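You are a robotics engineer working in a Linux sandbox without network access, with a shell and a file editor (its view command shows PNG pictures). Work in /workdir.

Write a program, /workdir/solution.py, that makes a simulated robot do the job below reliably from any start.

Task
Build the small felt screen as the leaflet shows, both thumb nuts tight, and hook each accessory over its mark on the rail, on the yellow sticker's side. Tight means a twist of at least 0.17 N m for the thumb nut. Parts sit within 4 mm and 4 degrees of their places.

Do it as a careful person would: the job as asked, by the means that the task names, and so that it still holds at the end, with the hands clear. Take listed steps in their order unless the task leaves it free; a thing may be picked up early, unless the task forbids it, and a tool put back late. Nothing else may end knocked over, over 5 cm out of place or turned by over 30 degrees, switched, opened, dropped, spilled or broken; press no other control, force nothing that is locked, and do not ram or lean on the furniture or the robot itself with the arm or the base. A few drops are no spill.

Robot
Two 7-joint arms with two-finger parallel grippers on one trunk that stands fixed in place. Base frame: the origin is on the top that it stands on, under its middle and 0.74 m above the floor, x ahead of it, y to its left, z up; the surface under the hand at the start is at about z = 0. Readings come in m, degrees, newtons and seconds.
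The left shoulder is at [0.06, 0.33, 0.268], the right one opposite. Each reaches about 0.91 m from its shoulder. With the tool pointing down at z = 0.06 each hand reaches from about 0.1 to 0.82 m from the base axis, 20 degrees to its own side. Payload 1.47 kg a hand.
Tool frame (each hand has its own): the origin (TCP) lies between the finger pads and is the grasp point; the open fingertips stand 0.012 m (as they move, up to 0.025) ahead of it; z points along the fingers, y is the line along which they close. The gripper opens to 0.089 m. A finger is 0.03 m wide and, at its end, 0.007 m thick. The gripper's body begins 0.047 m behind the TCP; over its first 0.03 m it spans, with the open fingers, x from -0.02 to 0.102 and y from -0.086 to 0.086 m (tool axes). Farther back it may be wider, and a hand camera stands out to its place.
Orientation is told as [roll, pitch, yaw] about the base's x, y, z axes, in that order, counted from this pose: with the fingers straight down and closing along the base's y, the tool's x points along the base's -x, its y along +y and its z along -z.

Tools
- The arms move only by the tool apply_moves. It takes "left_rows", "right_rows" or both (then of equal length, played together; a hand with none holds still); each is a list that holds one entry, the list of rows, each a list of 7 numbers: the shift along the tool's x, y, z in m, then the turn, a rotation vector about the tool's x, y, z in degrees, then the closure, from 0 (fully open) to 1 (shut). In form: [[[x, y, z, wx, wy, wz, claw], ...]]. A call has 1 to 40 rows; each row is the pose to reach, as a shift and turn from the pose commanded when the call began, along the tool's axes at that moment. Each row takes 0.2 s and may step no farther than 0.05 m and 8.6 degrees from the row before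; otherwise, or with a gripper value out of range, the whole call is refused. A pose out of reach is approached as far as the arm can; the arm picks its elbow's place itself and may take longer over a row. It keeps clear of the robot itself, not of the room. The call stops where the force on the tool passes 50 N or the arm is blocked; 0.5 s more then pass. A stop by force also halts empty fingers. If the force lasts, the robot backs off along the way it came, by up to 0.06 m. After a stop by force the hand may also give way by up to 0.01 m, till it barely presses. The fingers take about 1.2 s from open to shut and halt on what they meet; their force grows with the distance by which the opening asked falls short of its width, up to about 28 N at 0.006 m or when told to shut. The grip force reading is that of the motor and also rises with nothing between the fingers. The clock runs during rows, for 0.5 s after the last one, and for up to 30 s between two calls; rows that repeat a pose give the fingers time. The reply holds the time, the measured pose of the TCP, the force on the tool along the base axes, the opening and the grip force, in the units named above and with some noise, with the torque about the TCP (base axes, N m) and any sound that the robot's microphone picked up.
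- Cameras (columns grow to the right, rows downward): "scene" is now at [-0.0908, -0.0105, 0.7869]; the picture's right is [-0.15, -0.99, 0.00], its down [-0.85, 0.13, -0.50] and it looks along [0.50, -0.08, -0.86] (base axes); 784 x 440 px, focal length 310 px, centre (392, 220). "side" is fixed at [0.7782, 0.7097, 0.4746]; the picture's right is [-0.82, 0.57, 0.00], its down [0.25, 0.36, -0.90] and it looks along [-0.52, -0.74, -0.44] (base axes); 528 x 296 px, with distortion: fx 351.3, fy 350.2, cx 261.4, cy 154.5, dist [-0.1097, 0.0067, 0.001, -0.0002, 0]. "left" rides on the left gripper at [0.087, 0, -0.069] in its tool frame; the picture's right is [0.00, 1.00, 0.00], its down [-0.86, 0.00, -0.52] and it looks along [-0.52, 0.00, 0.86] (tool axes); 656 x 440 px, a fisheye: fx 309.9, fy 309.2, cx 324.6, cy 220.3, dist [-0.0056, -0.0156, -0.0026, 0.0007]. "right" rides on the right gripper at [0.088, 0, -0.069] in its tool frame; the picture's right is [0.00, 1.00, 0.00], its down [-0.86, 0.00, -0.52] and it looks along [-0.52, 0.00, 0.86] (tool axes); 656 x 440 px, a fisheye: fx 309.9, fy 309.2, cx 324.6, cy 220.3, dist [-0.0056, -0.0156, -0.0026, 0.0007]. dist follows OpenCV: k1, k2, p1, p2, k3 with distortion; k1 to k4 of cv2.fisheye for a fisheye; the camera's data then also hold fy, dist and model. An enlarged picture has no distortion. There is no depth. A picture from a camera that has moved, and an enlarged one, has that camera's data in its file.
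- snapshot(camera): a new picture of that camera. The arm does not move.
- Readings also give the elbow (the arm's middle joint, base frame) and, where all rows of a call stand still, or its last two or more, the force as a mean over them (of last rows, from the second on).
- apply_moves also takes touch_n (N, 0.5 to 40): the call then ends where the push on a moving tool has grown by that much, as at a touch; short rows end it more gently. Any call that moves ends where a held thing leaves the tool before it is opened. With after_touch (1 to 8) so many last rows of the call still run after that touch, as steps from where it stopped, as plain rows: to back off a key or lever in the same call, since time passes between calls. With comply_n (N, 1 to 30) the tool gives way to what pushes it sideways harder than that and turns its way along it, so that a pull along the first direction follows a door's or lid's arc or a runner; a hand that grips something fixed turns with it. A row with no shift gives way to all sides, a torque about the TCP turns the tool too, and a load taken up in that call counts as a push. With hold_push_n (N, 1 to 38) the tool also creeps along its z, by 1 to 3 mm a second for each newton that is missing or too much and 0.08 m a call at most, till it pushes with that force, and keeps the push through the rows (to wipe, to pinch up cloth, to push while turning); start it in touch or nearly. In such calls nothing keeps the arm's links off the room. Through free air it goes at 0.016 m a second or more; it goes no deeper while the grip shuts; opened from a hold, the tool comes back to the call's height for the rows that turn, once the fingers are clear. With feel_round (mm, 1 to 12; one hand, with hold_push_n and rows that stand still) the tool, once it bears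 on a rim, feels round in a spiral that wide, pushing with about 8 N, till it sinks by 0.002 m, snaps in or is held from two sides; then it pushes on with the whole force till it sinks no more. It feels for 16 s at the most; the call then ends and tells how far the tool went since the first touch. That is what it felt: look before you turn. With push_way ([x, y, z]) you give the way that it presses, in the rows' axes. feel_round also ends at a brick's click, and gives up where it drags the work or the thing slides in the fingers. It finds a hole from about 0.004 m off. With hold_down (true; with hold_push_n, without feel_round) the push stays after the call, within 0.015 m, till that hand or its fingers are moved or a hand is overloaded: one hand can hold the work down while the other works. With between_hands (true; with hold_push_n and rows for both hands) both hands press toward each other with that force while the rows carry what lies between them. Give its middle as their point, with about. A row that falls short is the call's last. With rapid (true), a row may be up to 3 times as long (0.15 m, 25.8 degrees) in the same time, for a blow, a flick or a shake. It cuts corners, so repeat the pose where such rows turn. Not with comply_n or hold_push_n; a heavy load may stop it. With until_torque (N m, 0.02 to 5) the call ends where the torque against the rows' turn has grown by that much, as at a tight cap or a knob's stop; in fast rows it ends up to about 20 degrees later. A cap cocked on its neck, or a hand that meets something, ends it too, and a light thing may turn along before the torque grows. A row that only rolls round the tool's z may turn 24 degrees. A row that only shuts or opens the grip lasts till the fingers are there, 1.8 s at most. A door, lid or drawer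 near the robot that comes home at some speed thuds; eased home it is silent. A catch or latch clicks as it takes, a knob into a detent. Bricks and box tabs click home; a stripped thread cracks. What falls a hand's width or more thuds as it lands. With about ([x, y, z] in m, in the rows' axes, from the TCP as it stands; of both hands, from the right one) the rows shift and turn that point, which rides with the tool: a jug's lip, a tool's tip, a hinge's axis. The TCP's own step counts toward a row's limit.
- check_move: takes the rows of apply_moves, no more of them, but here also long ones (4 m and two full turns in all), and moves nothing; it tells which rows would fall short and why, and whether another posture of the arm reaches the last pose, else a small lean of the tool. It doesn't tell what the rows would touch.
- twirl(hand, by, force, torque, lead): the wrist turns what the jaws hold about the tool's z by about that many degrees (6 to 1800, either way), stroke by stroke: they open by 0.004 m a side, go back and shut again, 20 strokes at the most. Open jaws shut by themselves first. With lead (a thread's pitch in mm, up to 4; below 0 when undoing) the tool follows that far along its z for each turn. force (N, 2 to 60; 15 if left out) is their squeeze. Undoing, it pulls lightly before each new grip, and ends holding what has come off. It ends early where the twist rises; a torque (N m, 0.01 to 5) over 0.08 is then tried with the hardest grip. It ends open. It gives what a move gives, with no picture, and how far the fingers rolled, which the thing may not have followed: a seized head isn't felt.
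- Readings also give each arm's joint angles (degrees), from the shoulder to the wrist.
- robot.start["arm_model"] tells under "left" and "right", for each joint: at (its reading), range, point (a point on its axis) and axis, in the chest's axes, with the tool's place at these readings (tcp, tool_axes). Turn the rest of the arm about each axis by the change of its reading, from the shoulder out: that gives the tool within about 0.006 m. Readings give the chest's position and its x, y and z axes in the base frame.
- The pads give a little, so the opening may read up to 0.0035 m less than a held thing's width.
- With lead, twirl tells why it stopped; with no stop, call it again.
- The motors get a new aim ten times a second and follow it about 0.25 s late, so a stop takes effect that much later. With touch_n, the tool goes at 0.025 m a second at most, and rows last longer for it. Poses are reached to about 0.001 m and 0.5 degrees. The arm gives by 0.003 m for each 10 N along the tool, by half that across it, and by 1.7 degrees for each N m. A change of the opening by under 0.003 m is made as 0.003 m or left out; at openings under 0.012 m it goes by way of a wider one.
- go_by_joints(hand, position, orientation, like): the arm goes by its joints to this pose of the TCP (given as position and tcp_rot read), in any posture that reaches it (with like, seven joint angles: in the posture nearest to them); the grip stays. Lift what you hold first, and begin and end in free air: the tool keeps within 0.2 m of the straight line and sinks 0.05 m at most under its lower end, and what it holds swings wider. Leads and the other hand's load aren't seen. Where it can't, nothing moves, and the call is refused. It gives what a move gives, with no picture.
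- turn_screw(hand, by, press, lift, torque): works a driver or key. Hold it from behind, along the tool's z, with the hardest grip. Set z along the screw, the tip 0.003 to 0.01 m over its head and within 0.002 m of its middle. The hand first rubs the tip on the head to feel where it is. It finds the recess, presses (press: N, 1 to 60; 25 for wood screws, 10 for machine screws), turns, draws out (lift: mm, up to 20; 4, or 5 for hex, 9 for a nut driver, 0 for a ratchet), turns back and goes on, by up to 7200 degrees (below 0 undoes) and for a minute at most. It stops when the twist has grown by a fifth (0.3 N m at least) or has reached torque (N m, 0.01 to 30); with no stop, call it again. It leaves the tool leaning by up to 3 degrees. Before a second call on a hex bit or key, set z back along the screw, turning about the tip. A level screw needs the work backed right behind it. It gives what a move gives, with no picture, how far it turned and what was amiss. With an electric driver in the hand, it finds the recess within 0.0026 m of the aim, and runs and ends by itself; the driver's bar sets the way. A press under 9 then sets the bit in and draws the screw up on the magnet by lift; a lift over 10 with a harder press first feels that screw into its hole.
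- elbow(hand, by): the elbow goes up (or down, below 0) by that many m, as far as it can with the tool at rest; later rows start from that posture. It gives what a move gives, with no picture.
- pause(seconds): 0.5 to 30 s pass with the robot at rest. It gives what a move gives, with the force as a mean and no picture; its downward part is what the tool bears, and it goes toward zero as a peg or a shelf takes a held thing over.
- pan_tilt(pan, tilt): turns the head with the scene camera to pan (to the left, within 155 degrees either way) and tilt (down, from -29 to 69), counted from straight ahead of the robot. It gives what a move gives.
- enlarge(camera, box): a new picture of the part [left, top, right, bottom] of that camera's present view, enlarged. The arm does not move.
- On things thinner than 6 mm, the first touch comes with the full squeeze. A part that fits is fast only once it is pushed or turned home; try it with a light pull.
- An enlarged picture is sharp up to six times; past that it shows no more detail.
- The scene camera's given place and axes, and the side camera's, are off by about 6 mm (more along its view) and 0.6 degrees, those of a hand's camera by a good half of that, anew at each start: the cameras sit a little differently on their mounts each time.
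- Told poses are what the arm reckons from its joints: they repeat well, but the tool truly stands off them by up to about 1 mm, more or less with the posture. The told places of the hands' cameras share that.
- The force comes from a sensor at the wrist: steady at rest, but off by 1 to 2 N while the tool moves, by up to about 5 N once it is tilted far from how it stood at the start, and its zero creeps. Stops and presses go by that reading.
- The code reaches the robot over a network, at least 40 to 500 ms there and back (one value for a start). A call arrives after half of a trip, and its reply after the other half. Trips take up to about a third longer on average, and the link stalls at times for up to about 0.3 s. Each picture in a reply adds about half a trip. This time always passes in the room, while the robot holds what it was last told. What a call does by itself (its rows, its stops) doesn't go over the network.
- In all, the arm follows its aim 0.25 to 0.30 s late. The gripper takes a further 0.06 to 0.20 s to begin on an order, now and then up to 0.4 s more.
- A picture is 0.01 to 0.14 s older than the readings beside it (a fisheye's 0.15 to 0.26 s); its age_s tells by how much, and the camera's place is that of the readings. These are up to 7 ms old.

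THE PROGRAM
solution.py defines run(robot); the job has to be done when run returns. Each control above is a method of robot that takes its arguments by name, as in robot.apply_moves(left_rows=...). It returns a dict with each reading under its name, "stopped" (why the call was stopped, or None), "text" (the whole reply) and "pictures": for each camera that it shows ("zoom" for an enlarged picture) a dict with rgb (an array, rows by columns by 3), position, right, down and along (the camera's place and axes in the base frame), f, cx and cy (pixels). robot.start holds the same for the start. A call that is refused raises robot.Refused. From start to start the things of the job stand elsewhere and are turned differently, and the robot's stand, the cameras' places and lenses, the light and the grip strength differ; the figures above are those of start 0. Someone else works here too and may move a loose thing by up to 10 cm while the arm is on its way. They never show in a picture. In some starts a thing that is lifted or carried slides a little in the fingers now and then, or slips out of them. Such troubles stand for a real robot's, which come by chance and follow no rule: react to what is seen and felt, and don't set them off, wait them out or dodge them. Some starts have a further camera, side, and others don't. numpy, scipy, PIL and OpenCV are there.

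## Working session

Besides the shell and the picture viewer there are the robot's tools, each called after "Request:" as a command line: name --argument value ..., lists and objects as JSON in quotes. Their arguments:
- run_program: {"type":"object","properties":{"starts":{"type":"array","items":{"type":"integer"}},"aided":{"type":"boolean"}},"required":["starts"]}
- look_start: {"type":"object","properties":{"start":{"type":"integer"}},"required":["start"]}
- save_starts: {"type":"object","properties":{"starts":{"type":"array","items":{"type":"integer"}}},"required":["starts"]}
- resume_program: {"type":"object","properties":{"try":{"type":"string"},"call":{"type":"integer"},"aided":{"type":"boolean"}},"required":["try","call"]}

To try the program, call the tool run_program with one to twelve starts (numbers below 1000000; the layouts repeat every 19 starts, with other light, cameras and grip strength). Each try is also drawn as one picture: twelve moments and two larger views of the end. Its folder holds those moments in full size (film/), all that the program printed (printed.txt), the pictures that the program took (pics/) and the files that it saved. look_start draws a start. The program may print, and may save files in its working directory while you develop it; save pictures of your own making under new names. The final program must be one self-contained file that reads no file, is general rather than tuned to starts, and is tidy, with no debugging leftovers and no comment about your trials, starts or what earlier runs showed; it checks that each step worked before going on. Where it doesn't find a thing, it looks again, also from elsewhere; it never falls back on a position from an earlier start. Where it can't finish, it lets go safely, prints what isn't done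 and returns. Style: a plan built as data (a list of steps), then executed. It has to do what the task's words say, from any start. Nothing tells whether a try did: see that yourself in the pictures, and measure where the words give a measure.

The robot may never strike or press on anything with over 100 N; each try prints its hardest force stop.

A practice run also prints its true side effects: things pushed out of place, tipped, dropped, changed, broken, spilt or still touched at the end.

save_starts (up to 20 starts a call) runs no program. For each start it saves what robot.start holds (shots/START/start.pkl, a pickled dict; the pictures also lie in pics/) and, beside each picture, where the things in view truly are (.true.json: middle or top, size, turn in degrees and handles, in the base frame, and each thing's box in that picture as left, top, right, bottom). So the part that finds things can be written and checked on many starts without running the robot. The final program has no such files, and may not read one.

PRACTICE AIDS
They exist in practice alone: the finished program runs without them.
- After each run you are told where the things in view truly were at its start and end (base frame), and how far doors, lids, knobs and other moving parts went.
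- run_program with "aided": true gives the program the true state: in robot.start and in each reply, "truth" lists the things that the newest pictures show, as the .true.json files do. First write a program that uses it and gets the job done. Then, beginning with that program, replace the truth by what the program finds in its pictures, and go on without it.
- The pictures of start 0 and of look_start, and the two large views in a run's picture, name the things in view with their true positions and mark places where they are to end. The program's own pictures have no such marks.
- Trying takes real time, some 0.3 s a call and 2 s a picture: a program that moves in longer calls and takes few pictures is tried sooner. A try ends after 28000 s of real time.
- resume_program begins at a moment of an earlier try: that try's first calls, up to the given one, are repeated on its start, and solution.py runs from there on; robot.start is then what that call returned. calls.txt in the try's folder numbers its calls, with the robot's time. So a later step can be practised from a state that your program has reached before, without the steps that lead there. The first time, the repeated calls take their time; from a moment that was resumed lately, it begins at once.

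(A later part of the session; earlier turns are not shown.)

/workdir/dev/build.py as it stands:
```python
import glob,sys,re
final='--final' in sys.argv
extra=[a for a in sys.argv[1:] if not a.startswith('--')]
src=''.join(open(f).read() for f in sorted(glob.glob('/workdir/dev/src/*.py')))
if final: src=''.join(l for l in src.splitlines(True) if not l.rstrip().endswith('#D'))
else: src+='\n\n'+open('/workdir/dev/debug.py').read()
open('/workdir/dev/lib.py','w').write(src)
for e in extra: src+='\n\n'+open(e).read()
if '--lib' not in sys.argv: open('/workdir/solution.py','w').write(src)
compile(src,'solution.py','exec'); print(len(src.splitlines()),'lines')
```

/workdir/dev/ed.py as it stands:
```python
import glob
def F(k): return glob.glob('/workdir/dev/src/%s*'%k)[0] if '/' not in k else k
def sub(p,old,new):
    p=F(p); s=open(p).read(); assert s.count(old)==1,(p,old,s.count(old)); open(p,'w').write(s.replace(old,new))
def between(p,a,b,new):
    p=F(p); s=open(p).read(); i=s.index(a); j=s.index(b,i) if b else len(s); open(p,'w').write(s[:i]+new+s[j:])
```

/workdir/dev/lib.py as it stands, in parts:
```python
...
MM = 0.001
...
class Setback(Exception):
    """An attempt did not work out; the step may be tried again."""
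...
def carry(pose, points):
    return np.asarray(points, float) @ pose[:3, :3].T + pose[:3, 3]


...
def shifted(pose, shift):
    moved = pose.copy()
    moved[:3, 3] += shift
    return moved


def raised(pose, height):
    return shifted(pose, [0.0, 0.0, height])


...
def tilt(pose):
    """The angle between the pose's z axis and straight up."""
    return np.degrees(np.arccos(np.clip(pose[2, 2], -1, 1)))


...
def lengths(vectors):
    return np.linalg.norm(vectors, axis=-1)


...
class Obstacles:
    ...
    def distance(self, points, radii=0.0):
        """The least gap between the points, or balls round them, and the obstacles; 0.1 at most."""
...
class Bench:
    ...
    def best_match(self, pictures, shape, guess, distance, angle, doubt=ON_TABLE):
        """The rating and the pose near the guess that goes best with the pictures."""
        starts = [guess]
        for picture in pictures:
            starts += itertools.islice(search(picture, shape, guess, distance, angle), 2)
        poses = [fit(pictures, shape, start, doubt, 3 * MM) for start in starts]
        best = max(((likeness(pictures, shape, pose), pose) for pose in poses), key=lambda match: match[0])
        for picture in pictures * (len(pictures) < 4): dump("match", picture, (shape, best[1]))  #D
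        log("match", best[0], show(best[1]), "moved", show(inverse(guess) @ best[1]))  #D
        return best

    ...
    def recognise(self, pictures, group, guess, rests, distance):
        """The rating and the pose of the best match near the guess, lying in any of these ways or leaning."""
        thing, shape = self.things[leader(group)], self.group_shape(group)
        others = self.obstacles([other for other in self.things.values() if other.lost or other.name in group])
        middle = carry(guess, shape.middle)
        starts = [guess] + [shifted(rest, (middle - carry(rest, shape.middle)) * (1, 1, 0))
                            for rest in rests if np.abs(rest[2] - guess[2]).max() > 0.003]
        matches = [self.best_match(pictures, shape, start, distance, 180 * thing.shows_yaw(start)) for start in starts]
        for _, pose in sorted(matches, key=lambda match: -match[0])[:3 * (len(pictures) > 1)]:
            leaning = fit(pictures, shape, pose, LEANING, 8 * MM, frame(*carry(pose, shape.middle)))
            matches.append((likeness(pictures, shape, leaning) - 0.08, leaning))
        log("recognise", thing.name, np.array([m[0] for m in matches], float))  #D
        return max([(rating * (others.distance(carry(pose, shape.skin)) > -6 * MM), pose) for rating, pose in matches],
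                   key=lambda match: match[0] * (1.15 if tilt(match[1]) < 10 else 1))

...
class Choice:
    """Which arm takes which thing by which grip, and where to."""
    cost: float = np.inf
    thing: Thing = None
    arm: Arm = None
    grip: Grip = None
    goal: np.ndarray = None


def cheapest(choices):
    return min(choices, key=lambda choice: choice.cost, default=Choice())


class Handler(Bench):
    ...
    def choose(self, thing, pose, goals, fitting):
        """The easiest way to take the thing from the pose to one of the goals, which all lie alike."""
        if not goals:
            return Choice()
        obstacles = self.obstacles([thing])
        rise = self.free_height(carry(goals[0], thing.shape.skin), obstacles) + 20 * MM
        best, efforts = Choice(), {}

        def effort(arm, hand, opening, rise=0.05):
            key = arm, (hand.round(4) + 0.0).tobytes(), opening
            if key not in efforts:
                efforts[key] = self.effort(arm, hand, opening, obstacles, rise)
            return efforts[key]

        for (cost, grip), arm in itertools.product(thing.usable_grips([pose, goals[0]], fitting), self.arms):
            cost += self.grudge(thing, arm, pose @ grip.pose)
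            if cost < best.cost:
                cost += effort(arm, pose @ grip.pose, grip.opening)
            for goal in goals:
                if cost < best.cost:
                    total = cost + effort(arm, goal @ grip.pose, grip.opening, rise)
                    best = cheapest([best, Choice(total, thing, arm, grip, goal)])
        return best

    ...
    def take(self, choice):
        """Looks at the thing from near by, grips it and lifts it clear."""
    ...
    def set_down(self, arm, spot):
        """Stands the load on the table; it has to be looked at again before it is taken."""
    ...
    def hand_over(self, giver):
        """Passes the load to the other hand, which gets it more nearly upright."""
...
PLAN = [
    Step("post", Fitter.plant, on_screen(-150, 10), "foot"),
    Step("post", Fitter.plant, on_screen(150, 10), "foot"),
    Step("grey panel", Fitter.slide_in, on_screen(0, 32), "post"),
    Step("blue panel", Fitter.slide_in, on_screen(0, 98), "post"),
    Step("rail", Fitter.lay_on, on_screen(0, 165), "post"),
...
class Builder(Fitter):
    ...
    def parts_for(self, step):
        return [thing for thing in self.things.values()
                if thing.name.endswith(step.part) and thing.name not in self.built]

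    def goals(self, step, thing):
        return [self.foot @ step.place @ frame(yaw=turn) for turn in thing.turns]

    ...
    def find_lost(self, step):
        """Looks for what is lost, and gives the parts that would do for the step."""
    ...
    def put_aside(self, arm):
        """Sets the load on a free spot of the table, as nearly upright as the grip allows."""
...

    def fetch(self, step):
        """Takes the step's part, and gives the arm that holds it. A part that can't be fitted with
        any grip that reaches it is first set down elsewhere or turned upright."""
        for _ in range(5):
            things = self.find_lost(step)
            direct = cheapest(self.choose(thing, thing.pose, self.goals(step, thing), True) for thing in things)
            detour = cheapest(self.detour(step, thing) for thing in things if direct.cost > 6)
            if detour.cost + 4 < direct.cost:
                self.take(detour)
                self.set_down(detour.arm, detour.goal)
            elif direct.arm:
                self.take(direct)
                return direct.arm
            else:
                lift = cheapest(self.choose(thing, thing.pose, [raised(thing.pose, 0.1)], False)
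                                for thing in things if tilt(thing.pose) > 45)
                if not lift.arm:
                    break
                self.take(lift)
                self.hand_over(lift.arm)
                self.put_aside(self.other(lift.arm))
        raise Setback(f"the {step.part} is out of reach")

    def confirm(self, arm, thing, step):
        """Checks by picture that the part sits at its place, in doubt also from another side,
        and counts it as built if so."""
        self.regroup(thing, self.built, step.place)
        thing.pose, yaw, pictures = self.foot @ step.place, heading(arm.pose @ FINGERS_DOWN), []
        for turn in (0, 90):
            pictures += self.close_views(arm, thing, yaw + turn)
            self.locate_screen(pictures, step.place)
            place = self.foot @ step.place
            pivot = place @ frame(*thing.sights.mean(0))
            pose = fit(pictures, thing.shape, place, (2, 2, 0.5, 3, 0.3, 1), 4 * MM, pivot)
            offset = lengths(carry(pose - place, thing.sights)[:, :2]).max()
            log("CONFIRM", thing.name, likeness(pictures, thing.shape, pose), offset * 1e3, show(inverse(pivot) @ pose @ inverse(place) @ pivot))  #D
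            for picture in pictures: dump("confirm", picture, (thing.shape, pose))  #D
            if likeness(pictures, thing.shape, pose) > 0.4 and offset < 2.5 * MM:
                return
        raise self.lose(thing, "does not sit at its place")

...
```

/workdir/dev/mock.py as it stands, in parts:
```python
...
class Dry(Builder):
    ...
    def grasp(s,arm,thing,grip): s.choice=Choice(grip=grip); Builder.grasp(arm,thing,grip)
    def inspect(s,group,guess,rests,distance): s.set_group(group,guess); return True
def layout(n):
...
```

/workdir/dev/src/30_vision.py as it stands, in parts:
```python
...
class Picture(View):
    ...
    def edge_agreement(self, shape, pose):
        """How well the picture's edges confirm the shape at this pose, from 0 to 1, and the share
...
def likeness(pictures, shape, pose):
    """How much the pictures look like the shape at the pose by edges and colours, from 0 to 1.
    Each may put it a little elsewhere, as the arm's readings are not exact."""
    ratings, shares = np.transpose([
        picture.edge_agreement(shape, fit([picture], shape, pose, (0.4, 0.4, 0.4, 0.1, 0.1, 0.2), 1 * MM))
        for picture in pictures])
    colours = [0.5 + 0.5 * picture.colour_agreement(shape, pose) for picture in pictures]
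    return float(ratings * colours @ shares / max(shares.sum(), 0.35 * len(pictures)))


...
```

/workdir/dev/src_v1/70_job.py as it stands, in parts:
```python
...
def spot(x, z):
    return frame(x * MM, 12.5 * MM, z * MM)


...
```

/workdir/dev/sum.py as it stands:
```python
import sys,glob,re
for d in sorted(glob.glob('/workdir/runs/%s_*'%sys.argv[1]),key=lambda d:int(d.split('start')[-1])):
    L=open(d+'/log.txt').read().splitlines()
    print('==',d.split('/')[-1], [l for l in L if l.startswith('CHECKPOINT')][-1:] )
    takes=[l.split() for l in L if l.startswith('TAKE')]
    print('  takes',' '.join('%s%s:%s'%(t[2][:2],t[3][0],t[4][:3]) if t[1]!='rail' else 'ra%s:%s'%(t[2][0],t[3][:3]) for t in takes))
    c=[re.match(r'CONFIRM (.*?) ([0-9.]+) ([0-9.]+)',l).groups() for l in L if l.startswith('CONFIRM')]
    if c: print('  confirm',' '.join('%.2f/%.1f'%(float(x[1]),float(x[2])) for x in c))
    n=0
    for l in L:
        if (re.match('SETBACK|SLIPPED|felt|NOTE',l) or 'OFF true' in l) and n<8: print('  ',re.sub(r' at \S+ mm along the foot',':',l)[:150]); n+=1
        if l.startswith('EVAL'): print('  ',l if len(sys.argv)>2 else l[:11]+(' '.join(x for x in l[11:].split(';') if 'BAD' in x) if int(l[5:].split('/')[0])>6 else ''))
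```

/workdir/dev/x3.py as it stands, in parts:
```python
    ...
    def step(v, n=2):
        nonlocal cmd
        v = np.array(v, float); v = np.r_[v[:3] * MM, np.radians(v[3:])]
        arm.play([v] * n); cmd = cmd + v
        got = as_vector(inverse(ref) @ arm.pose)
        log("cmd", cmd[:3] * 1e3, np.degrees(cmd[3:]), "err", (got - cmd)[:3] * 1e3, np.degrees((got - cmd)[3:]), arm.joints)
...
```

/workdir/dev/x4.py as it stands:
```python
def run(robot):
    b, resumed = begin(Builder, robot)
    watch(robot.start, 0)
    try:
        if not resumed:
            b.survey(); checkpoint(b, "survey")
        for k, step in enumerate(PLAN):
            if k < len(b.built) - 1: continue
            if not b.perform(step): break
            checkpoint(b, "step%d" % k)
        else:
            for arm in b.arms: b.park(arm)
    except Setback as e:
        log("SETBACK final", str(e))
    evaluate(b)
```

Request:
run_program --starts '[3,12,4,15]' --aided true

```text
start 3: the program ran to its end; ended at 1683 s after 952 calls; force stops 0; side effects: none; picture: runs/031_start3/film.png
truly, at the start (base frame, m): screen foot middle [0.28, -0.033, 0.016], turned -94.0 degrees; grooved post middle [0.359, -0.45, 0.101], turned -59.0 degrees; grooved post middle [0.419, -0.415, 0.101], turned -59.0 degrees; grey felt panel middle [0.305, -0.294, 0.045], turned -1.0 degrees; blue felt panel middle [0.306, -0.246, 0.045], turned -1.0 degrees; top rail middle [0.433, -0.036, 0.007], turned -91.0 degrees; pen cup middle [0.4, 0.192, 0.047], turned -36.0 degrees; card pocket middle [0.532, 0.366, 0.034], turned -173.0 degrees; clip dish middle [0.4, 0.388, 0.027], turned 157.0 degrees; headset hook middle [0.505, 0.02, 0.037], turned 11.0 degrees;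 thumb nut middle [0.145, 0.288, 0.011], turned 39.0 degrees; thumb nut middle [0.136, 0.096, 0.011], turned -179.0 degrees; panel holder middle [0.305, -0.27, 0.014], turned -91.0 degrees; post holder middle [0.389, -0.433, 0.014], turned -59.0 degrees; leaflet middle [0.644, -0.006, 0.133], turned -88.0 degrees
truly, at the end (base frame, m): screen foot middle [0.28, -0.033, 0.016], turned -94.0 degrees; grooved post middle [0.303, 0.116, 0.099], turned -94.0 degrees; grooved post middle [0.281, -0.184, 0.099], turned -94.0 degrees; grey felt panel middle [0.292, -0.034, 0.065], turned -94.0 degrees; blue felt panel middle [0.293, -0.034, 0.131], turned -94.0 degrees; top rail middle [0.433, -0.036, 0.007], turned -91.0 degrees; pen cup middle [0.4, 0.192, 0.047], turned -36.0 degrees; card pocket middle [0.532, 0.366, 0.034], turned -173.0 degrees; clip dish middle [0.4, 0.388, 0.027], turned 157.0 degrees; headset hook middle [0.505, 0.02, 0.037], turned 11.0 degrees; thumb nut middle [0.145, 0.288, 0.011], turned 39.0 degrees; thumb nut middle [0.136, 0.096, 0.011], turned -179.0 degrees; panel holder middle [0.305, -0.27, 0.014], turned -91.0 degrees; leaflet middle [0.644, -0.006, 0.133], turned -88.0 degrees; post holder middle [0.389, -0.433, 0.014], turned -59.0 degrees
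blue panel at +0 mm along the foot: the blue panel does not sit at its place
blue panel at +0 mm along the foot: the blue panel is not where it was
blue panel at +0 mm along the foot: the blue panel is not where it was
blue panel at +0 mm along the foot: the blue panel is not where it was
blue panel at +0 mm along the foot: the blue panel is not to be seen
blue panel at +0 mm along the foot: the blue panel is not to be seen
blue panel at +0 mm along the foot: the blue panel is not to be seen

start 12: the program ran to its end; ended at 1768 s after 2525 calls; force stops 0; side effects: none; picture: runs/031_start12/film.png
truly, at the start (base frame, m): screen foot middle [0.18, -0.012, 0.016], turned -97.0 degrees; grooved post middle [0.428, -0.372, 0.101], turned -114.0 degrees; grooved post middle [0.492, -0.401, 0.101], turned -114.0 degrees; grey felt panel middle [0.364, -0.269, 0.045], turned -2.0 degrees; blue felt panel middle [0.365, -0.221, 0.045], turned -2.0 degrees; top rail middle [0.371, -0.012, 0.007], turned -92.0 degrees; pen cup middle [0.281, 0.227, 0.047], turned -44.0 degrees; card pocket middle [0.394, 0.224, 0.034], turned 70.0 degrees; clip dish middle [0.335, 0.329, 0.027], turned 123.0 degrees; headset hook middle [0.499, 0.341, 0.037], turned -12.0 degrees; thumb nut middle [0.203, 0.234, 0.011], turned -122.0 degrees; thumb nut middle [0.483, 0.089, 0.011], turned 69.0 degrees; leaflet middle [0.67, -0.061, 0.133], turned -92.0 degrees; panel holder middle [0.364, -0.245, 0.014], turned -92.0 degrees; post holder middle [0.46, -0.386, 0.014], turned -114.0 degrees
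truly, at the end (base frame, m): screen foot middle [0.18, -0.012, 0.016], turned -97.0 degrees; grooved post middle [0.21, 0.135, 0.099], turned -98.0 degrees; grooved post middle [0.174, -0.163, 0.099], turned 83.0 degrees; grey felt panel middle [0.192, -0.014, 0.065], turned 83.0 degrees; blue felt panel middle [0.192, -0.015, 0.131], turned 83.0 degrees; top rail middle [0.192, -0.013, 0.172], turned 83.0 degrees; pen cup middle [0.281, 0.227, 0.047], turned -44.0 degrees; card pocket middle [0.394, 0.224, 0.034], turned 70.0 degrees; clip dish middle [0.335, 0.329, 0.027], turned 123.0 degrees; headset hook middle [0.499, 0.341, 0.037], turned -12.0 degrees; thumb nut middle [0.203, 0.234, 0.011], turned -122.0 degrees; thumb nut middle [0.21, 0.135, 0.19], turned -84.0 degrees
blue panel at +0 mm along the foot: the blue panel does not sit at its place
blue panel at +0 mm along the foot: the blue panel does not sit at its place
blue panel at +0 mm along the foot: the blue panel is not where it was
nut at +150 mm along the foot: the nut is out of reach
nut at +150 mm along the foot: the nut is out of reach
nut at +150 mm along the foot: the nut is out of reach
nut at +150 mm along the foot: the nut is out of reach
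nut at +150 mm along the foot: the nut is out of reach
nut at +150 mm along the foot: the nut is out of reach
nut at +150 mm along the foot: the nut is out of reach

start 4: the program ran to its end; ended at 1244 s after 827 calls; force stops 0; side effects: none; picture: runs/031_start4/film.png
truly, at the start (base frame, m): screen foot middle [0.207, -0.043, 0.016], turned 119.0 degrees; grooved post middle [0.365, -0.422, 0.101], turned -103.0 degrees; grooved post middle [0.433, -0.438, 0.101], turned -103.0 degrees; grey felt panel middle [0.482, -0.326, 0.045], turned 16.0 degrees; blue felt panel middle [0.469, -0.28, 0.045], turned 16.0 degrees; top rail middle [0.389, 0.043, 0.007], turned -93.0 degrees; pen cup middle [0.307, 0.288, 0.047], turned 118.0 degrees; card pocket middle [0.131, 0.198, 0.034], turned -174.0 degrees; clip dish middle [0.426, 0.413, 0.027], turned -7.0 degrees; headset hook middle [0.468, 0.216, 0.037], turned -149.0 degrees; thumb nut middle [0.45, -0.054, 0.011], turned 105.0 degrees; thumb nut middle [0.501, 0.046, 0.011], turned 127.0 degrees; leaflet middle [0.648, 0.084, 0.133], turned -90.0 degrees; panel holder middle [0.476, -0.303, 0.014], turned -74.0 degrees; post holder middle [0.399, -0.43, 0.014], turned -103.0 degrees
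truly, at the end (base frame, m): screen foot middle [0.207, -0.043, 0.016], turned 119.0 degrees; grooved post middle [0.269, -0.18, 0.099], turned -61.0 degrees; grooved post middle [0.123, 0.082, 0.099], turned -61.0 degrees; grey felt panel middle [0.196, -0.049, 0.065], turned 119.0 degrees; blue felt panel middle [0.197, -0.05, 0.131], turned 119.0 degrees; top rail middle [0.389, 0.043, 0.007], turned -93.0 degrees; pen cup middle [0.307, 0.288, 0.047], turned 118.0 degrees; card pocket middle [0.131, 0.198, 0.034], turned -174.0 degrees; clip dish middle [0.426, 0.413, 0.027], turned -7.0 degrees; headset hook middle [0.468, 0.216, 0.037], turned -149.0 degrees; thumb nut middle [0.45, -0.054, 0.011], turned 105.0 degrees; thumb nut middle [0.501, 0.046, 0.011], turned 127.0 degrees
blue panel at +0 mm along the foot: the blue panel does not sit at its place
blue panel at +0 mm along the foot: the blue panel does not sit at its place
blue panel at +0 mm along the foot: the blue panel does not bear on the posts
blue panel at +0 mm along the foot: the blue panel does not go in
blue panel at +0 mm along the foot: the blue panel does not sit at its place
blue panel at +0 mm along the foot: the blue panel is not where it was
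blue panel at +0 mm along the foot: the blue panel is not where it was

start 15: the program ran to its end; ended at 1254 s after 776 calls; force stops 0; side effects: none; picture: runs/031_start15/film.png
truly, at the start (base frame, m): screen foot middle [0.302, -0.214, 0.016], turned -86.0 degrees; grooved post middle [0.241, -0.636, 0.101], turned -107.0 degrees; grooved post middle [0.308, -0.657, 0.101], turned -107.0 degrees; grey felt panel middle [0.445, -0.532, 0.045], turned -4.0 degrees; blue felt panel middle [0.449, -0.484, 0.045], turned -4.0 degrees; top rail middle [0.422, -0.259, 0.007], turned -90.0 degrees; pen cup middle [0.421, 0.028, 0.047], turned -171.0 degrees; card pocket middle [0.487, -0.066, 0.034], turned -42.0 degrees; clip dish middle [0.092, -0.148, 0.027], turned 128.0 degrees; headset hook middle [0.151, 0.059, 0.037], turned -135.0 degrees; thumb nut middle [0.334, 0.009, 0.011], turned 118.0 degrees; thumb nut middle [0.398, -0.045, 0.011], turned 14.0 degrees; panel holder middle [0.447, -0.508, 0.014], turned -94.0 degrees; leaflet middle [0.672, -0.235, 0.133], turned -90.0 degrees; post holder middle [0.275, -0.647, 0.014], turned -107.0 degrees
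truly, at the end (base frame, m): screen foot middle [0.302, -0.214, 0.016], turned -86.0 degrees; grooved post middle [0.303, -0.063, 0.099], turned -86.0 degrees; grooved post middle [0.326, -0.362, 0.099], turned -86.0 degrees; grey felt panel middle [0.314, -0.213, 0.065], turned -86.0 degrees; blue felt panel middle [0.314, -0.213, 0.131], turned 94.0 degrees; top rail middle [0.422, -0.259, 0.007], turned -90.0 degrees; pen cup middle [0.421, 0.028, 0.047], turned -171.0 degrees; card pocket middle [0.491, 0.018, 0.034], turned -38.0 degrees; clip dish middle [0.092, -0.148, 0.027], turned 128.0 degrees; headset hook middle [0.151, 0.059, 0.037], turned -135.0 degrees; thumb nut middle [0.334, 0.009, 0.011], turned 118.0 degrees; thumb nut middle [0.398, -0.045, 0.011], turned 14.0 degrees; leaflet middle [0.672, -0.235, 0.133], turned -90.0 degrees; panel holder middle [0.447, -0.508, 0.014], turned -94.0 degrees; post holder middle [0.275, -0.647, 0.014], turned -107.0 degrees
blue panel at +0 mm along the foot: the blue panel does not sit at its place
blue panel at +0 mm along the foot: the blue panel is not where it was
blue panel at +0 mm along the foot: the blue panel is not where it was
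blue panel at +0 mm along the foot: the blue panel does not bear on the posts
blue panel at +0 mm along the foot: the blue panel does not sit at its place
blue panel at +0 mm along the foot: the blue panel is not where it was
blue panel at +0 mm along the foot: the blue panel is not where it was
```

```bash
cd /workdir && python3 dev/sum.py 031 v | cut -c1-330; for s in 3 12 4 15; do grep -h INSPECT2 runs/031_start$s/log.txt | awk '{for(i=2;i<=NF;i++) if ($i ~ /^[0-9.]+$/) {printf "%s ", $i; break}} END {print ""}'; done; grep -h "^twirl" runs/0[23]*/log.txt | sed -E 's/^twirl [0-9.]+ //; s/\(-?[0-9].*//' | sed -E 's/[0-9]+/N/g' | sort | uniq -c
```

```text
== 031_start3 ['CHECKPOINT step2 call 348']
  takes por:0.0 por:0.0 pal:0.5 par:4.0 par:0.0 pal:0.0 pal:0.0
  confirm 0.86/0.1 0.80/0.1 0.49/0.8 0.30/0.9 0.32/0.9
   INSPECT1 card pocket 0.52 (543.0 363.0 0.4 | -0.01 0.04 -84.88) OFF true-est -4.0 5.0 -0.4 tilt 0/0.0
   SETBACK blue panel: the blue panel does not sit at its place
   INSPECT1 blue panel 0.82 (291.2 -46.5 98.6 | 0.00 0.03 85.28) OFF true-est 11.5 0.1 -0.6 tilt 0/0.0
   INSPECT2 blue panel 0.84 (292.9 -31.4 97.6 | -0.01 0.06 -94.61) OFF true-est 3.6 -0.7 0.4 tilt 0/0.1
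   SETBACK blue panel: the blue panel is not where it was
   INSPECT1 blue panel 0.83 (290.4 -56.8 97.7 | -0.01 0.06 -94.53) OFF true-est -21.9 -0.1 0.3 tilt 0/0.1
   INSPECT2 blue panel 0.88 (291.5 -42.1 97.1 | -0.00 0.07 85.46) OFF true-est 7.1 0.0 0.9 tilt 0/0.1
   SETBACK blue panel: the blue panel is not where it was
   EVAL 4/11 post -0,-0,0 y0 t0; post 1,-1,0 y0 t0; grey 0,-0,0 y0 t0; blue 0,1,0 y0 t0; BAD rail -8,140,-165 y3 t0; BAD cup -137,111,-88 y58 t0; BAD pocket -384,225,-114 y-79 t0; BAD dish -461,100,-128 y-109 t0; BAD hook -165,232,-108 y105 t0; BAD nut -160,-170,-179 y0 t0; BAD nut 32,-165,-179 y0 t0
== 031_start4 ['CHECKPOINT step2 call 362']
  takes por:0.0 por:0.9 par:0.0 par:0.0 par:0.0 par:0.0 pal:0.2 pal:0.0 pal:0.0
  confirm 0.91/0.0 0.94/0.1 0.56/0.6 0.38/1.0 0.35/0.9 0.29/0.6 0.28/0.5 0.29/1.5 0.29/1.4
   NOTE hop refused right (208.9 208.5 300.0 | 179.95 34.98 10.10)
   NOTE perch (0.3 -0.8 3.9 | -0.15 0.00 -0.06) [0.5, -0.1, 1.0] True
   SETBACK blue panel: the blue panel does not sit at its place
   INSPECT1 blue panel 0.91 (191.3 -39.9 98.2 | 0.01 0.19 118.96) OFF true-est -10.4 0.3 -0.2 tilt 0/0.2
   SETBACK blue panel: the blue panel does not sit at its place
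   INSPECT2 blue panel 0.78 (193.3 -44.3 97.4 | -0.12 -0.02 -61.02) OFF true-est 5.4 0.1 0.6 tilt 1/0.1
   last look 0.91 (-0.0 0.1 0.1 | -0.00 0.00 -0.09) OFF true-est 5.9 0.0 0.6 tilt 1/0.1
   NOTE perch (2.2 -0.8 -2.6 | -0.28 -1.11 0.23) [0.5, -0.7, 4.7] False
   EVAL 4/11 post 0,0,0 y0 t0; post 0,0,0 y0 t0; grey 0,0,0 y0 t1; blue -1,-0,0 y0 t0; BAD rail -14,-213,-165 y-32 t0; BAD cup 336,-241,-88 y-1 t0; BAD pocket 280,-48,-114 y67 t0; BAD dish 260,-402,-128 y-126 t0; BAD hook 3,-343,-108 y92 t0; BAD nut 22,-219,-179 y0 t0; BAD nut 85,-313,-179 y0 t0
== 031_start12 ['CHECKPOINT step5 call 752']
  takes por:0.0 por:0.9 par:0.0 pal:0.0 pal:0.0 par:0.0 par:0.0 rar:0.5 nul:0.9
  confirm 0.88/0.1 0.79/0.0 0.53/1.1 0.29/0.1 0.32/0.3 0.29/2.5 0.30/1.3 0.36/0.8 0.41/0.9 0.92/1.1 1.00/1.2
   NOTE perch (0.1 0.0 10.3 | 0.33 -0.02 -0.04) [0.2, -0.3, 0.3] True
   SETBACK blue panel: the blue panel does not sit at its place
   INSPECT2 blue panel 0.92 (191.5 -18.3 97.3 | -0.10 0.12 82.91) OFF true-est 4.3 -0.0 0.7 tilt 0/0.2
   last look 0.97 (0.0 -0.1 0.0 | 0.00 -0.00 0.14) OFF true-est 4.0 -0.4 0.6 tilt 0/0.2
   SETBACK blue panel: the blue panel does not sit at its place
   INSPECT1 blue panel 0.91 (187.9 -43.2 98.8 | -0.24 0.04 82.84) OFF true-est 32.4 -0.1 -0.8 tilt 0/0.2
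   INSPECT2 blue panel 0.7 (188.7 -39.9 97.8 | -0.24 0.05 -97.32) OFF true-est -29.1 -0.6 0.1 tilt 0/0.2
   SETBACK blue panel: the blue panel is not where it was
   EVAL 6/11 post 1,0,0 y-1 t0; post 1,-1,0 y0 t0; grey 1,-0,0 y0 t0; blue 2,-0,0 y0 t0; rail -0,-0,0 y0 t0; BAD cup -153,80,-88 y53 t0; BAD pocket -227,188,-114 y167 t0; BAD dish -389,125,-128 y-140 t0; BAD hook -484,287,-108 y85 t0; BAD nut -97,-18,-179 y0 t0; nut 1,0,0 y0 t0
== 031_start15 ['CHECKPOINT step2 call 454']
  takes por:0.0 por:0.0 par:0.2 par:0.0 par:0.0 par:0.0 par:0.0 par:0.8 pal:0.3 pal:0.3
  confirm 0.86/0.1 0.68/0.0 0.48/0.6 0.31/0.3 0.32/0.6 0.30/0.3 0.32/0.4
   INSPECT1 card pocket 0.34 (486.2 -81.0 0.1 | -0.02 -0.00 136.64) OFF true-est 9.7 4.2 -0.1 tilt 0/0.0
   INSPECT2 card pocket 0.26 (499.1 -71.0 0.2 | -0.04 0.02 -66.68) OFF true-est -9.3 6.6 -0.2 tilt 0/0.0
   INSPECT1 first nut 0.86 (299.9 -60.3 -0.1 | -0.00 -0.00 -0.00) OFF true-est 34.1 69.3 0.2 tilt 0/0.0
   INSPECT2 first nut 0.4 (298.3 -64.9 -0.2 | 0.00 -0.00 0.00) OFF true-est 35.7 73.9 0.3 tilt 0/0.0
   SETBACK blue panel: the blue panel does not sit at its place
   INSPECT1 blue panel 0.73 (316.2 -239.1 98.3 | -0.12 0.10 94.05) OFF true-est 27.0 -0.8 -0.3 tilt 0/0.2
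   INSPECT2 blue panel 0.58 (315.4 -221.5 97.7 | -0.12 0.12 -86.32) OFF true-est -9.5 0.2 0.3 tilt 0/0.2
   SETBACK blue panel: the blue panel is not where it was
   EVAL 4/11 post -0,0,0 y0 t0; post -1,0,0 y0 t0; grey -0,-0,0 y0 t1; blue -0,-0,0 y0 t1; BAD rail 54,104,-165 y-4 t0; BAD cup -136,145,-88 y-85 t0; BAD pocket -185,209,-114 y48 t0; BAD dish -114,-193,-128 y-146 t0; BAD hook -380,-118,-108 y-49 t0; BAD nut -70,37,-179 y0 t0; BAD nut -11,96,-179 y0 t0
0.85 0.61 0.7 0.64 0.68 0.74 0.72 0.95 0.89 0.66 0.84 0.88 0.88 0.081 0.0914 0.12 0.0509 0.0714 0.0932 0.11 0.0596 0.0356 0.1 0.0489 0.12 0.0546 0.14 0.0527 
0.86 0.66 0.71 0.64 0.77 0.75 0.79 0.93 0.95 0.73 0.92 0.65 0.7 0.92 
0.77 0.6 0.76 0.76 0.87 0.72 0.8 0.96 0.94 0.72 0.76 0.72 0.78 0.79 0.72 0.73 0.71 
0.8 0.6 0.59 0.64 0.26 0.71 0.67 0.81 0.4 0.94 0.92 0.66 0.58 0.77 0.7 0.76 0.65 0.78 0.76 
     74 None 
     37 the twist at the wrist rose to the torque asked for 
```

```bash
cd /workdir/dev && cat > e1.py <<'E'
from ed import *
sub('30','max(shares.sum(), 0.35 * len(pictures))','max(shares.sum(), 0.15)')
sub('50','''        best = max(((likeness(pictures, shape, pose), pose) for pose in poses), key=lambda match: match[0])''',
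'''        best = max(((likeness(pictures, shape, pose), pose) for pose in poses),
                   key=lambda match: match[0] - lengths(carry(match[1] - guess, shape.middle)))''')
between('50','''        return max([(rating * (others.distance''','    def inspect(','''        return max([(rating * plausible(pose), pose) for rating, pose in matches],
                   key=lambda match: match[0] * (1.15 if tilt(match[1]) < 10 else 1))

''')
sub('50','''        middle = carry(guess, shape.middle)
        starts = [guess] + [shifted(rest,''','''        middle = carry(guess, shape.middle)

        def plausible(pose):
            in_view = np.mean([picture.edge_agreement(shape, pose)[1] for picture in pictures])
            return min(1, in_view / 0.4) * (others.distance(carry(pose, shape.skin)) > -3.5 * MM)

        starts = [guess] + [shifted(rest,''')
sub('60','''    """Which arm takes which thing by which grip, and where to."""''','''    """Which arm takes which thing by which grip, and where to: into the screen if fitting, else onto the table."""''')
sub('60','''    goal: np.ndarray = None
''','''    goal: np.ndarray = None
    fitting: bool = False
''')
sub('60','Choice(total, thing, arm, grip, goal)','Choice(total, thing, arm, grip, goal, fitting)')
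between('70','    def fetch(','    def confirm(','''    def easiest(self, step, things):
        """The easiest next move for one of the things: to its place, or first to a better spot."""
        direct = cheapest(self.choose(thing, thing.pose, self.goals(step, thing), True) for thing in things)
        detour = cheapest(self.detour(step, thing) for thing in things if direct.cost > 6)
        return cheapest([direct, replace(detour, cost=detour.cost + 4)])

    def clearings(self, step, things):
        """Ways to move a later step's part off one of the things, each with the cost of what follows."""
        for later in PLAN:
            for other in self.parts_for(later):
                if later.part != step.part and other.pose is not None and any(
                        lengths((other.pose - thing.pose)[:2, 3]) < 0.16 for thing in things):
                    pose, other.pose = other.pose, None
                    rest = self.easiest(step, things).cost
                    other.pose = pose
                    move = self.detour(later, other) if rest < np.inf else Choice()
                    yield replace(move, cost=move.cost + rest + 1)

    def fetch(self, step):
        """Takes the step's part, and gives the arm that holds it. A part that can't be fitted with
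        any grip that reaches it is first freed, set down elsewhere or turned upright."""
        for _ in range(6):
            things = self.find_lost(step)
            choice = self.easiest(step, things)
            if choice.cost > 11:
                choice = cheapest([choice, *self.clearings(step, things)])
            if choice.arm:
                self.take(choice)
                if choice.fitting:
                    return choice.arm
                self.set_down(choice.arm, choice.goal)
            else:
                lift = cheapest(self.choose(thing, thing.pose, [raised(thing.pose, 0.1)], False)
                                for thing in things if tilt(thing.pose) > 45)
                if not lift.arm:
                    break
                self.take(lift)
                self.hand_over(lift.arm)
                self.put_aside(self.other(lift.arm))
        raise Setback(f"the {step.part} is out of reach")

''')
sub('70','''            if likeness(pictures, thing.shape, pose) > 0.4 and offset < 2.5 * MM:''',
'''            if likeness(pictures, thing.shape, pose) > 0.35 and (step.onto != "rail" or offset < 2.5 * MM):''')
sub('70','''        """Checks by picture that the part sits at its place, in doubt also from another side,
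        and counts it as built if so."""''','''        """Checks by picture that the part sits at its place, in doubt also from another side,
        and counts it as built if so. Only what hangs on the rail is free to sit a little off."""''')
E
python3 e1.py && python3 build.py x4.py && python3 mock.py 3 12 9; grep -E "TAKE|set down" /tmp/mock_12.txt | tail -9
```

```text
2183 lines
 3 ok  13s 584 por:0.0 por:0.0 pal:0.5 par:4.2 ral:0.5 nur:1.4 nul:10. nur:1.3 pol:1.3 cul:1.3 hol:1.4 dil:1.3
12 ok  35s 1122 por:0.0 por:0.9 par:0.0 pal:0.0 rar:0.5 nul:0.9 cur:6.5 nur:5.5 nur:0.9 pol:1.3 cul:1.3 hol:1.3 dil:2.3
 9 ok  12s ['post holder'] por:0.0 por:1.0 par:0.0 par:0.0 ral:0.5 nur:0.9 nur:7.4 nur:1.2 por:2.3 cul:1.3 hor:1.3 dil:5.8
TAKE pen cup right 6.5 (0.0 0.0 104.0 | 180.00 0.00 180.00)
set down pen cup (-0.0 0.0 -6.0 | 0.00 0.00 0.00) [0.0, 0.0, 0.0]
TAKE second nut right 5.5 (-1.8 3.2 29.6 | 180.00 15.00 120.00)
set down second nut (-0.0 -0.0 -6.0 | -0.00 0.00 -0.00) [0.0, 0.0, 0.0]
TAKE second nut right 0.906 (0.0 0.0 31.1 | 180.00 0.00 30.00)
TAKE card pocket left 1.333 (0.0 0.0 79.0 | 180.00 0.00 -0.00)
TAKE pen cup left 1.333 (0.0 0.0 104.0 | 180.00 0.00 -0.00)
TAKE headset hook left 1.333 (0.0 0.0 84.0 | 180.00 0.00 -0.00)
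TAKE clip dish left 2.333 (-2.7 0.0 67.1 | 180.00 -14.00 -0.00)
```

Request:
run_program --starts '[3,12,4]' --aided true

```text
start 3: the program ran to its end; ended at 2325 s after 2042 calls; force stops 0; side effects: none; picture: runs/032_start3/film.png
truly, at the start (base frame, m): screen foot middle [0.28, -0.033, 0.016], turned -94.0 degrees; grooved post middle [0.359, -0.45, 0.101], turned -59.0 degrees; grooved post middle [0.419, -0.415, 0.101], turned -59.0 degrees; grey felt panel middle [0.305, -0.294, 0.045], turned -1.0 degrees; blue felt panel middle [0.306, -0.246, 0.045], turned -1.0 degrees; top rail middle [0.433, -0.036, 0.007], turned -91.0 degrees; pen cup middle [0.4, 0.192, 0.047], turned -36.0 degrees; card pocket middle [0.532, 0.366, 0.034], turned -173.0 degrees; clip dish middle [0.4, 0.388, 0.027], turned 157.0 degrees; headset hook middle [0.505, 0.02, 0.037], turned 11.0 degrees; thumb nut middle [0.145, 0.288, 0.011], turned 39.0 degrees; thumb nut middle [0.136, 0.096, 0.011], turned -179.0 degrees; panel holder middle [0.305, -0.27, 0.014], turned -91.0 degrees; post holder middle [0.389, -0.433, 0.014], turned -59.0 degrees; leaflet middle [0.644, -0.006, 0.133], turned -88.0 degrees
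truly, at the end (base frame, m): screen foot middle [0.28, -0.033, 0.016], turned -94.0 degrees; grooved post middle [0.303, 0.115, 0.099], turned -95.0 degrees; grooved post middle [0.281, -0.183, 0.099], turned -95.0 degrees; grey felt panel middle [0.292, -0.034, 0.065], turned -94.0 degrees; blue felt panel middle [0.292, -0.034, 0.131], turned -94.0 degrees; top rail middle [0.293, -0.033, 0.172], turned 86.0 degrees; pen cup middle [0.281, 0.064, 0.135], turned -94.0 degrees; card pocket middle [0.281, 0.0, 0.148], turned -94.0 degrees; clip dish middle [0.4, 0.388, 0.027], turned 157.0 degrees; headset hook middle [0.159, -0.225, 0.013], turned -124.0 degrees; thumb nut middle [0.281, -0.183, 0.19], turned -167.0 degrees; thumb nut middle [0.303, 0.115, 0.19], turned 61.0 degrees
grey panel at +0 mm along the foot: the grey panel sticks
headset hook at +96 mm along the foot: the headset hook slipped out of the fingers
headset hook at +96 mm along the foot: the headset hook is out of reach
headset hook at +96 mm along the foot: the headset hook is out of reach
headset hook at +96 mm along the foot: the headset hook is out of reach
headset hook at +96 mm along the foot: the headset hook is out of reach
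headset hook at +96 mm along the foot: the headset hook is out of reach
headset hook at +96 mm along the foot: the headset hook is out of reach

start 12: the program ran to its end; ended at 1954 s after 1918 calls; force stops 0; side effects: none; picture: runs/032_start12/film.png
truly, at the start (base frame, m): screen foot middle [0.18, -0.012, 0.016], turned -97.0 degrees; grooved post middle [0.428, -0.372, 0.101], turned -114.0 degrees; grooved post middle [0.492, -0.401, 0.101], turned -114.0 degrees; grey felt panel middle [0.364, -0.269, 0.045], turned -2.0 degrees; blue felt panel middle [0.365, -0.221, 0.045], turned -2.0 degrees; top rail middle [0.371, -0.012, 0.007], turned -92.0 degrees; pen cup middle [0.281, 0.227, 0.047], turned -44.0 degrees; card pocket middle [0.394, 0.224, 0.034], turned 70.0 degrees; clip dish middle [0.335, 0.329, 0.027], turned 123.0 degrees; headset hook middle [0.499, 0.341, 0.037], turned -12.0 degrees; thumb nut middle [0.203, 0.234, 0.011], turned -122.0 degrees; thumb nut middle [0.483, 0.089, 0.011], turned 69.0 degrees; leaflet middle [0.67, -0.061, 0.133], turned -92.0 degrees; panel holder middle [0.364, -0.245, 0.014], turned -92.0 degrees; post holder middle [0.46, -0.386, 0.014], turned -114.0 degrees
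truly, at the end (base frame, m): screen foot middle [0.18, -0.012, 0.016], turned -97.0 degrees; grooved post middle [0.21, 0.135, 0.099], turned -98.0 degrees; grooved post middle [0.174, -0.163, 0.099], turned -98.0 degrees; grey felt panel middle [0.192, -0.014, 0.065], turned 83.0 degrees; blue felt panel middle [0.192, -0.013, 0.131], turned 83.0 degrees; top rail middle [0.192, -0.013, 0.172], turned -96.0 degrees; pen cup middle [0.184, 0.084, 0.135], turned -96.0 degrees; card pocket middle [0.182, 0.021, 0.148], turned -96.0 degrees; clip dish middle [0.166, -0.043, 0.155], turned -96.0 degrees; headset hook middle [0.159, -0.107, 0.145], turned -96.0 degrees; thumb nut middle [0.174, -0.163, 0.19], turned -93.0 degrees; thumb nut middle [0.21, 0.135, 0.19], turned 98.0 degrees
post at +150 mm along the foot: the right hand fell short (stopped in row 3 (right hand): the force on the tool changed by as much as was asked; the commanded pose now lies on the row's line, as far along as the tool got)
headset hook at +96 mm along the foot: the left hand fell short (out of reach)
headset hook at +96 mm along the foot: the left hand fell short (out of reach)

start 4: the program ran to its end; ended at 1543 s after 806 calls; force stops 0; side effects: none; picture: runs/032_start4/film.png
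truly, at the start (base frame, m): screen foot middle [0.207, -0.043, 0.016], turned 119.0 degrees; grooved post middle [0.365, -0.422, 0.101], turned -103.0 degrees; grooved post middle [0.433, -0.438, 0.101], turned -103.0 degrees; grey felt panel middle [0.482, -0.326, 0.045], turned 16.0 degrees; blue felt panel middle [0.469, -0.28, 0.045], turned 16.0 degrees; top rail middle [0.389, 0.043, 0.007], turned -93.0 degrees; pen cup middle [0.307, 0.288, 0.047], turned 118.0 degrees; card pocket middle [0.131, 0.198, 0.034], turned -174.0 degrees; clip dish middle [0.426, 0.413, 0.027], turned -7.0 degrees; headset hook middle [0.468, 0.216, 0.037], turned -149.0 degrees; thumb nut middle [0.45, -0.054, 0.011], turned 105.0 degrees; thumb nut middle [0.501, 0.046, 0.011], turned 127.0 degrees; leaflet middle [0.648, 0.084, 0.133], turned -90.0 degrees; panel holder middle [0.476, -0.303, 0.014], turned -74.0 degrees; post holder middle [0.399, -0.43, 0.014], turned -103.0 degrees
truly, at the end (base frame, m): screen foot middle [0.207, -0.043, 0.016], turned 119.0 degrees; grooved post middle [0.269, -0.18, 0.099], turned -62.0 degrees; grooved post middle [0.123, 0.082, 0.099], turned -62.0 degrees; grey felt panel middle [0.196, -0.05, 0.065], turned 119.0 degrees; blue felt panel middle [0.196, -0.05, 0.131], turned 119.0 degrees; top rail middle [0.196, -0.051, 0.172], turned -61.0 degrees; pen cup middle [0.259, -0.125, 0.135], turned 119.0 degrees; card pocket middle [0.224, -0.072, 0.148], turned 119.0 degrees; clip dish middle [0.201, -0.013, 0.155], turned 119.0 degrees; headset hook middle [0.169, 0.044, 0.145], turned 119.0 degrees; thumb nut middle [0.27, -0.18, 0.19], turned 171.0 degrees; thumb nut middle [0.123, 0.082, 0.19], turned -167.0 degrees
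```

```bash
cd /workdir && sed -i "s/or 'OFF true' in l)/or ('OFF true' in l and 'INSPECT1' not in l))/" dev/sum.py && python3 dev/sum.py 032 v | cut -c1-330
```

```text
== 032_start3 ['CHECKPOINT step8 call 1357']
  takes por:0.0 por:0.0 pal:0.5 par:4.0 ral:0.5 nur:1.6 nul:9.9 nur:1.3 pol:1.3 cul:1.3 hol:1.4
  confirm 0.83/0.1 0.82/0.1 0.90/0.7 0.75/1.0 0.95/0.1 0.91/0.1 0.94/0.2 0.79/0.3 0.65/0.5
   NOTE slide first post 16.8 (0.1 -0.3 -5.2 | 0.02 0.24 0.06) true-est 0.0 0.1 0.3 tilt 0/0.3
   SETBACK grey panel: the grey panel sticks
   NOTE perch (-0.9 0.8 6.4 | -0.27 0.60 -0.05) [-0.1, 0.1, 1.8] True
   NOTE slide headset hook 17.4 (0.9 -0.4 -5.9 | -0.26 -0.41 -0.44) true-est -0.4 0.8 0.1 tilt 0/0.5
   SLIPPED headset hook after 22.4 s (277.2 -128.7 149.8 | -0.20 -0.28 -93.56) from (284.8 -129.2 108.5 | -0.04 -0.02 -94.34)
   SETBACK headset hook: the headset hook slipped out of the fingers
   INSPECT2 headset hook 0.29 (234.4 -184.4 61.1 | 134.81 0.01 -77.34) OFF true-est 23.1 48.1 55.9 tilt 90/134.8
   SETBACK headset hook: the headset hook is out of reach
   EVAL 9/11 post 1,0,0 y-1 t0; post -0,-1,0 y-1 t0; grey 0,-0,0 y0 t0; blue 0,-0,0 y0 t0; rail -1,0,0 y0 t0; cup -1,2,-0 y0 t4; pocket -1,2,0 y0 t3; BAD dish -460,101,-128 y-109 t0; BAD hook 104,-96,-132 y-30 t90; nut -0,-1,0 y0 t0; nut 1,0,0 y0 t0
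== 032_start4 ['CHECKPOINT step10 call 797']
  takes por:0.0 por:0.9 par:0.0 par:0.0 ral:0.5 nur:0.9 nul:0.9 pol:6.0 cur:1.6 hol:1.3 dil:1.7
  confirm 0.90/0.1 0.93/0.2 1.00/0.3 0.88/0.8 0.93/0.4 0.95/0.2 0.88/1.6 0.77/0.6 0.66/0.5 0.45/0.3 0.75/0.6
   felt [-0.0003, -0.0003, -0.0002]
   felt [0.0011, -0.001, -0.0004]
   NOTE perch (-0.2 -0.0 5.2 | 0.30 -0.02 -0.26) [0.7, -0.2, 0.5] True
   hold 0.93 (-1.3 0.1 -0.4 | 0.00 0.12 0.10) sag 2.15 OFF true-est 2.6 -0.0 -1.9 tilt 0/0.2
   felt [0.0003, 0.0018, -0.0001]
   felt [0.0004, -0.0021, 0.0001]
   felt [-0.0028, -0.0034, -0.0034]
   NOTE slide headset hook 10.0 (1.8 0.3 -4.0 | 0.28 -0.71 0.07) true-est -0.1 0.1 -1.4 tilt 1/0.6
   EVAL 11/11 post 0,2,0 y-1 t0; post 0,-2,0 y-1 t0; grey -1,1,0 y0 t0; blue -1,1,0 y0 t0; rail -1,1,0 y0 t0; cup -1,4,-0 y0 t4; pocket -2,3,0 y0 t3; dish -3,1,-0 y0 t4; hook -2,1,-0 y0 t4; nut -0,1,0 y0 t0; nut 0,-2,0 y0 t0
== 032_start12 ['CHECKPOINT step10 call 1909']
  takes por:0.0 por:0.9 par:0.0 pal:0.0 rar:0.5 nul:0.9 cur:6.9 nur:5.9 nur:0.9 pol:1.3 cul:1.3 hol:1.3 hor:1.7 dil:2.3
  confirm 0.89/0.1 0.92/0.0 0.99/0.7 0.78/1.4 0.95/1.3 0.97/0.9 1.00/0.1 0.81/0.3 0.75/0.1 0.58/0.4 0.73/0.5
   NOTE slide second post 13.7 (-0.5 3.8 -5.6 | 1.82 -0.31 -0.01) OFF true-est 0.2 0.1 -6.7 tilt 1/1.9
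   hold 0.74 (-0.5 3.8 -5.6 | 1.82 -0.31 -0.01) sag 6.05 OFF true-est 0.2 0.1 -6.7 tilt 1/1.9
   hold 0.7 (0.1 -0.1 -0.0 | -0.02 -0.06 -0.02) sag 3.17 OFF true-est 0.4 -0.1 -6.4 tilt 2/0.4
   SETBACK post: the right hand fell short (stopped in row 3 (right hand): the force on the tool changed by as much as was asked; the commanded pose now 
   NOTE slide second post 23.7 (0.1 -2.9 -7.3 | -1.84 -0.08 0.06) true-est 0.0 -0.1 0.8 tilt 2/1.8
   NOTE perch (0.5 -0.8 2.3 | 0.11 -0.12 -0.32) [-0.3, 0.5, 0.6] True
   NOTE perch (-0.8 0.0 2.3 | -0.21 0.11 0.07) [0.3, -0.1, -1.7] True
   NOTE slide card pocket 19.4 (-0.4 -0.1 -5.1 | 0.02 0.27 0.13) true-est -0.0 0.0 0.7 tilt 0/0.6
   EVAL 11/11 post 1,0,0 y-1 t0; post 1,-1,0 y-1 t0; grey 1,-0,0 y0 t0; blue -0,-0,0 y0 t0; rail -0,-0,0 y1 t0; cup 0,1,-0 y1 t4; pocket -1,1,0 y1 t3; dish 0,1,-0 y1 t4; hook 1,2,-0 y1 t4; nut 1,-1,0 y0 t0; nut 1,0,0 y0 t0
```

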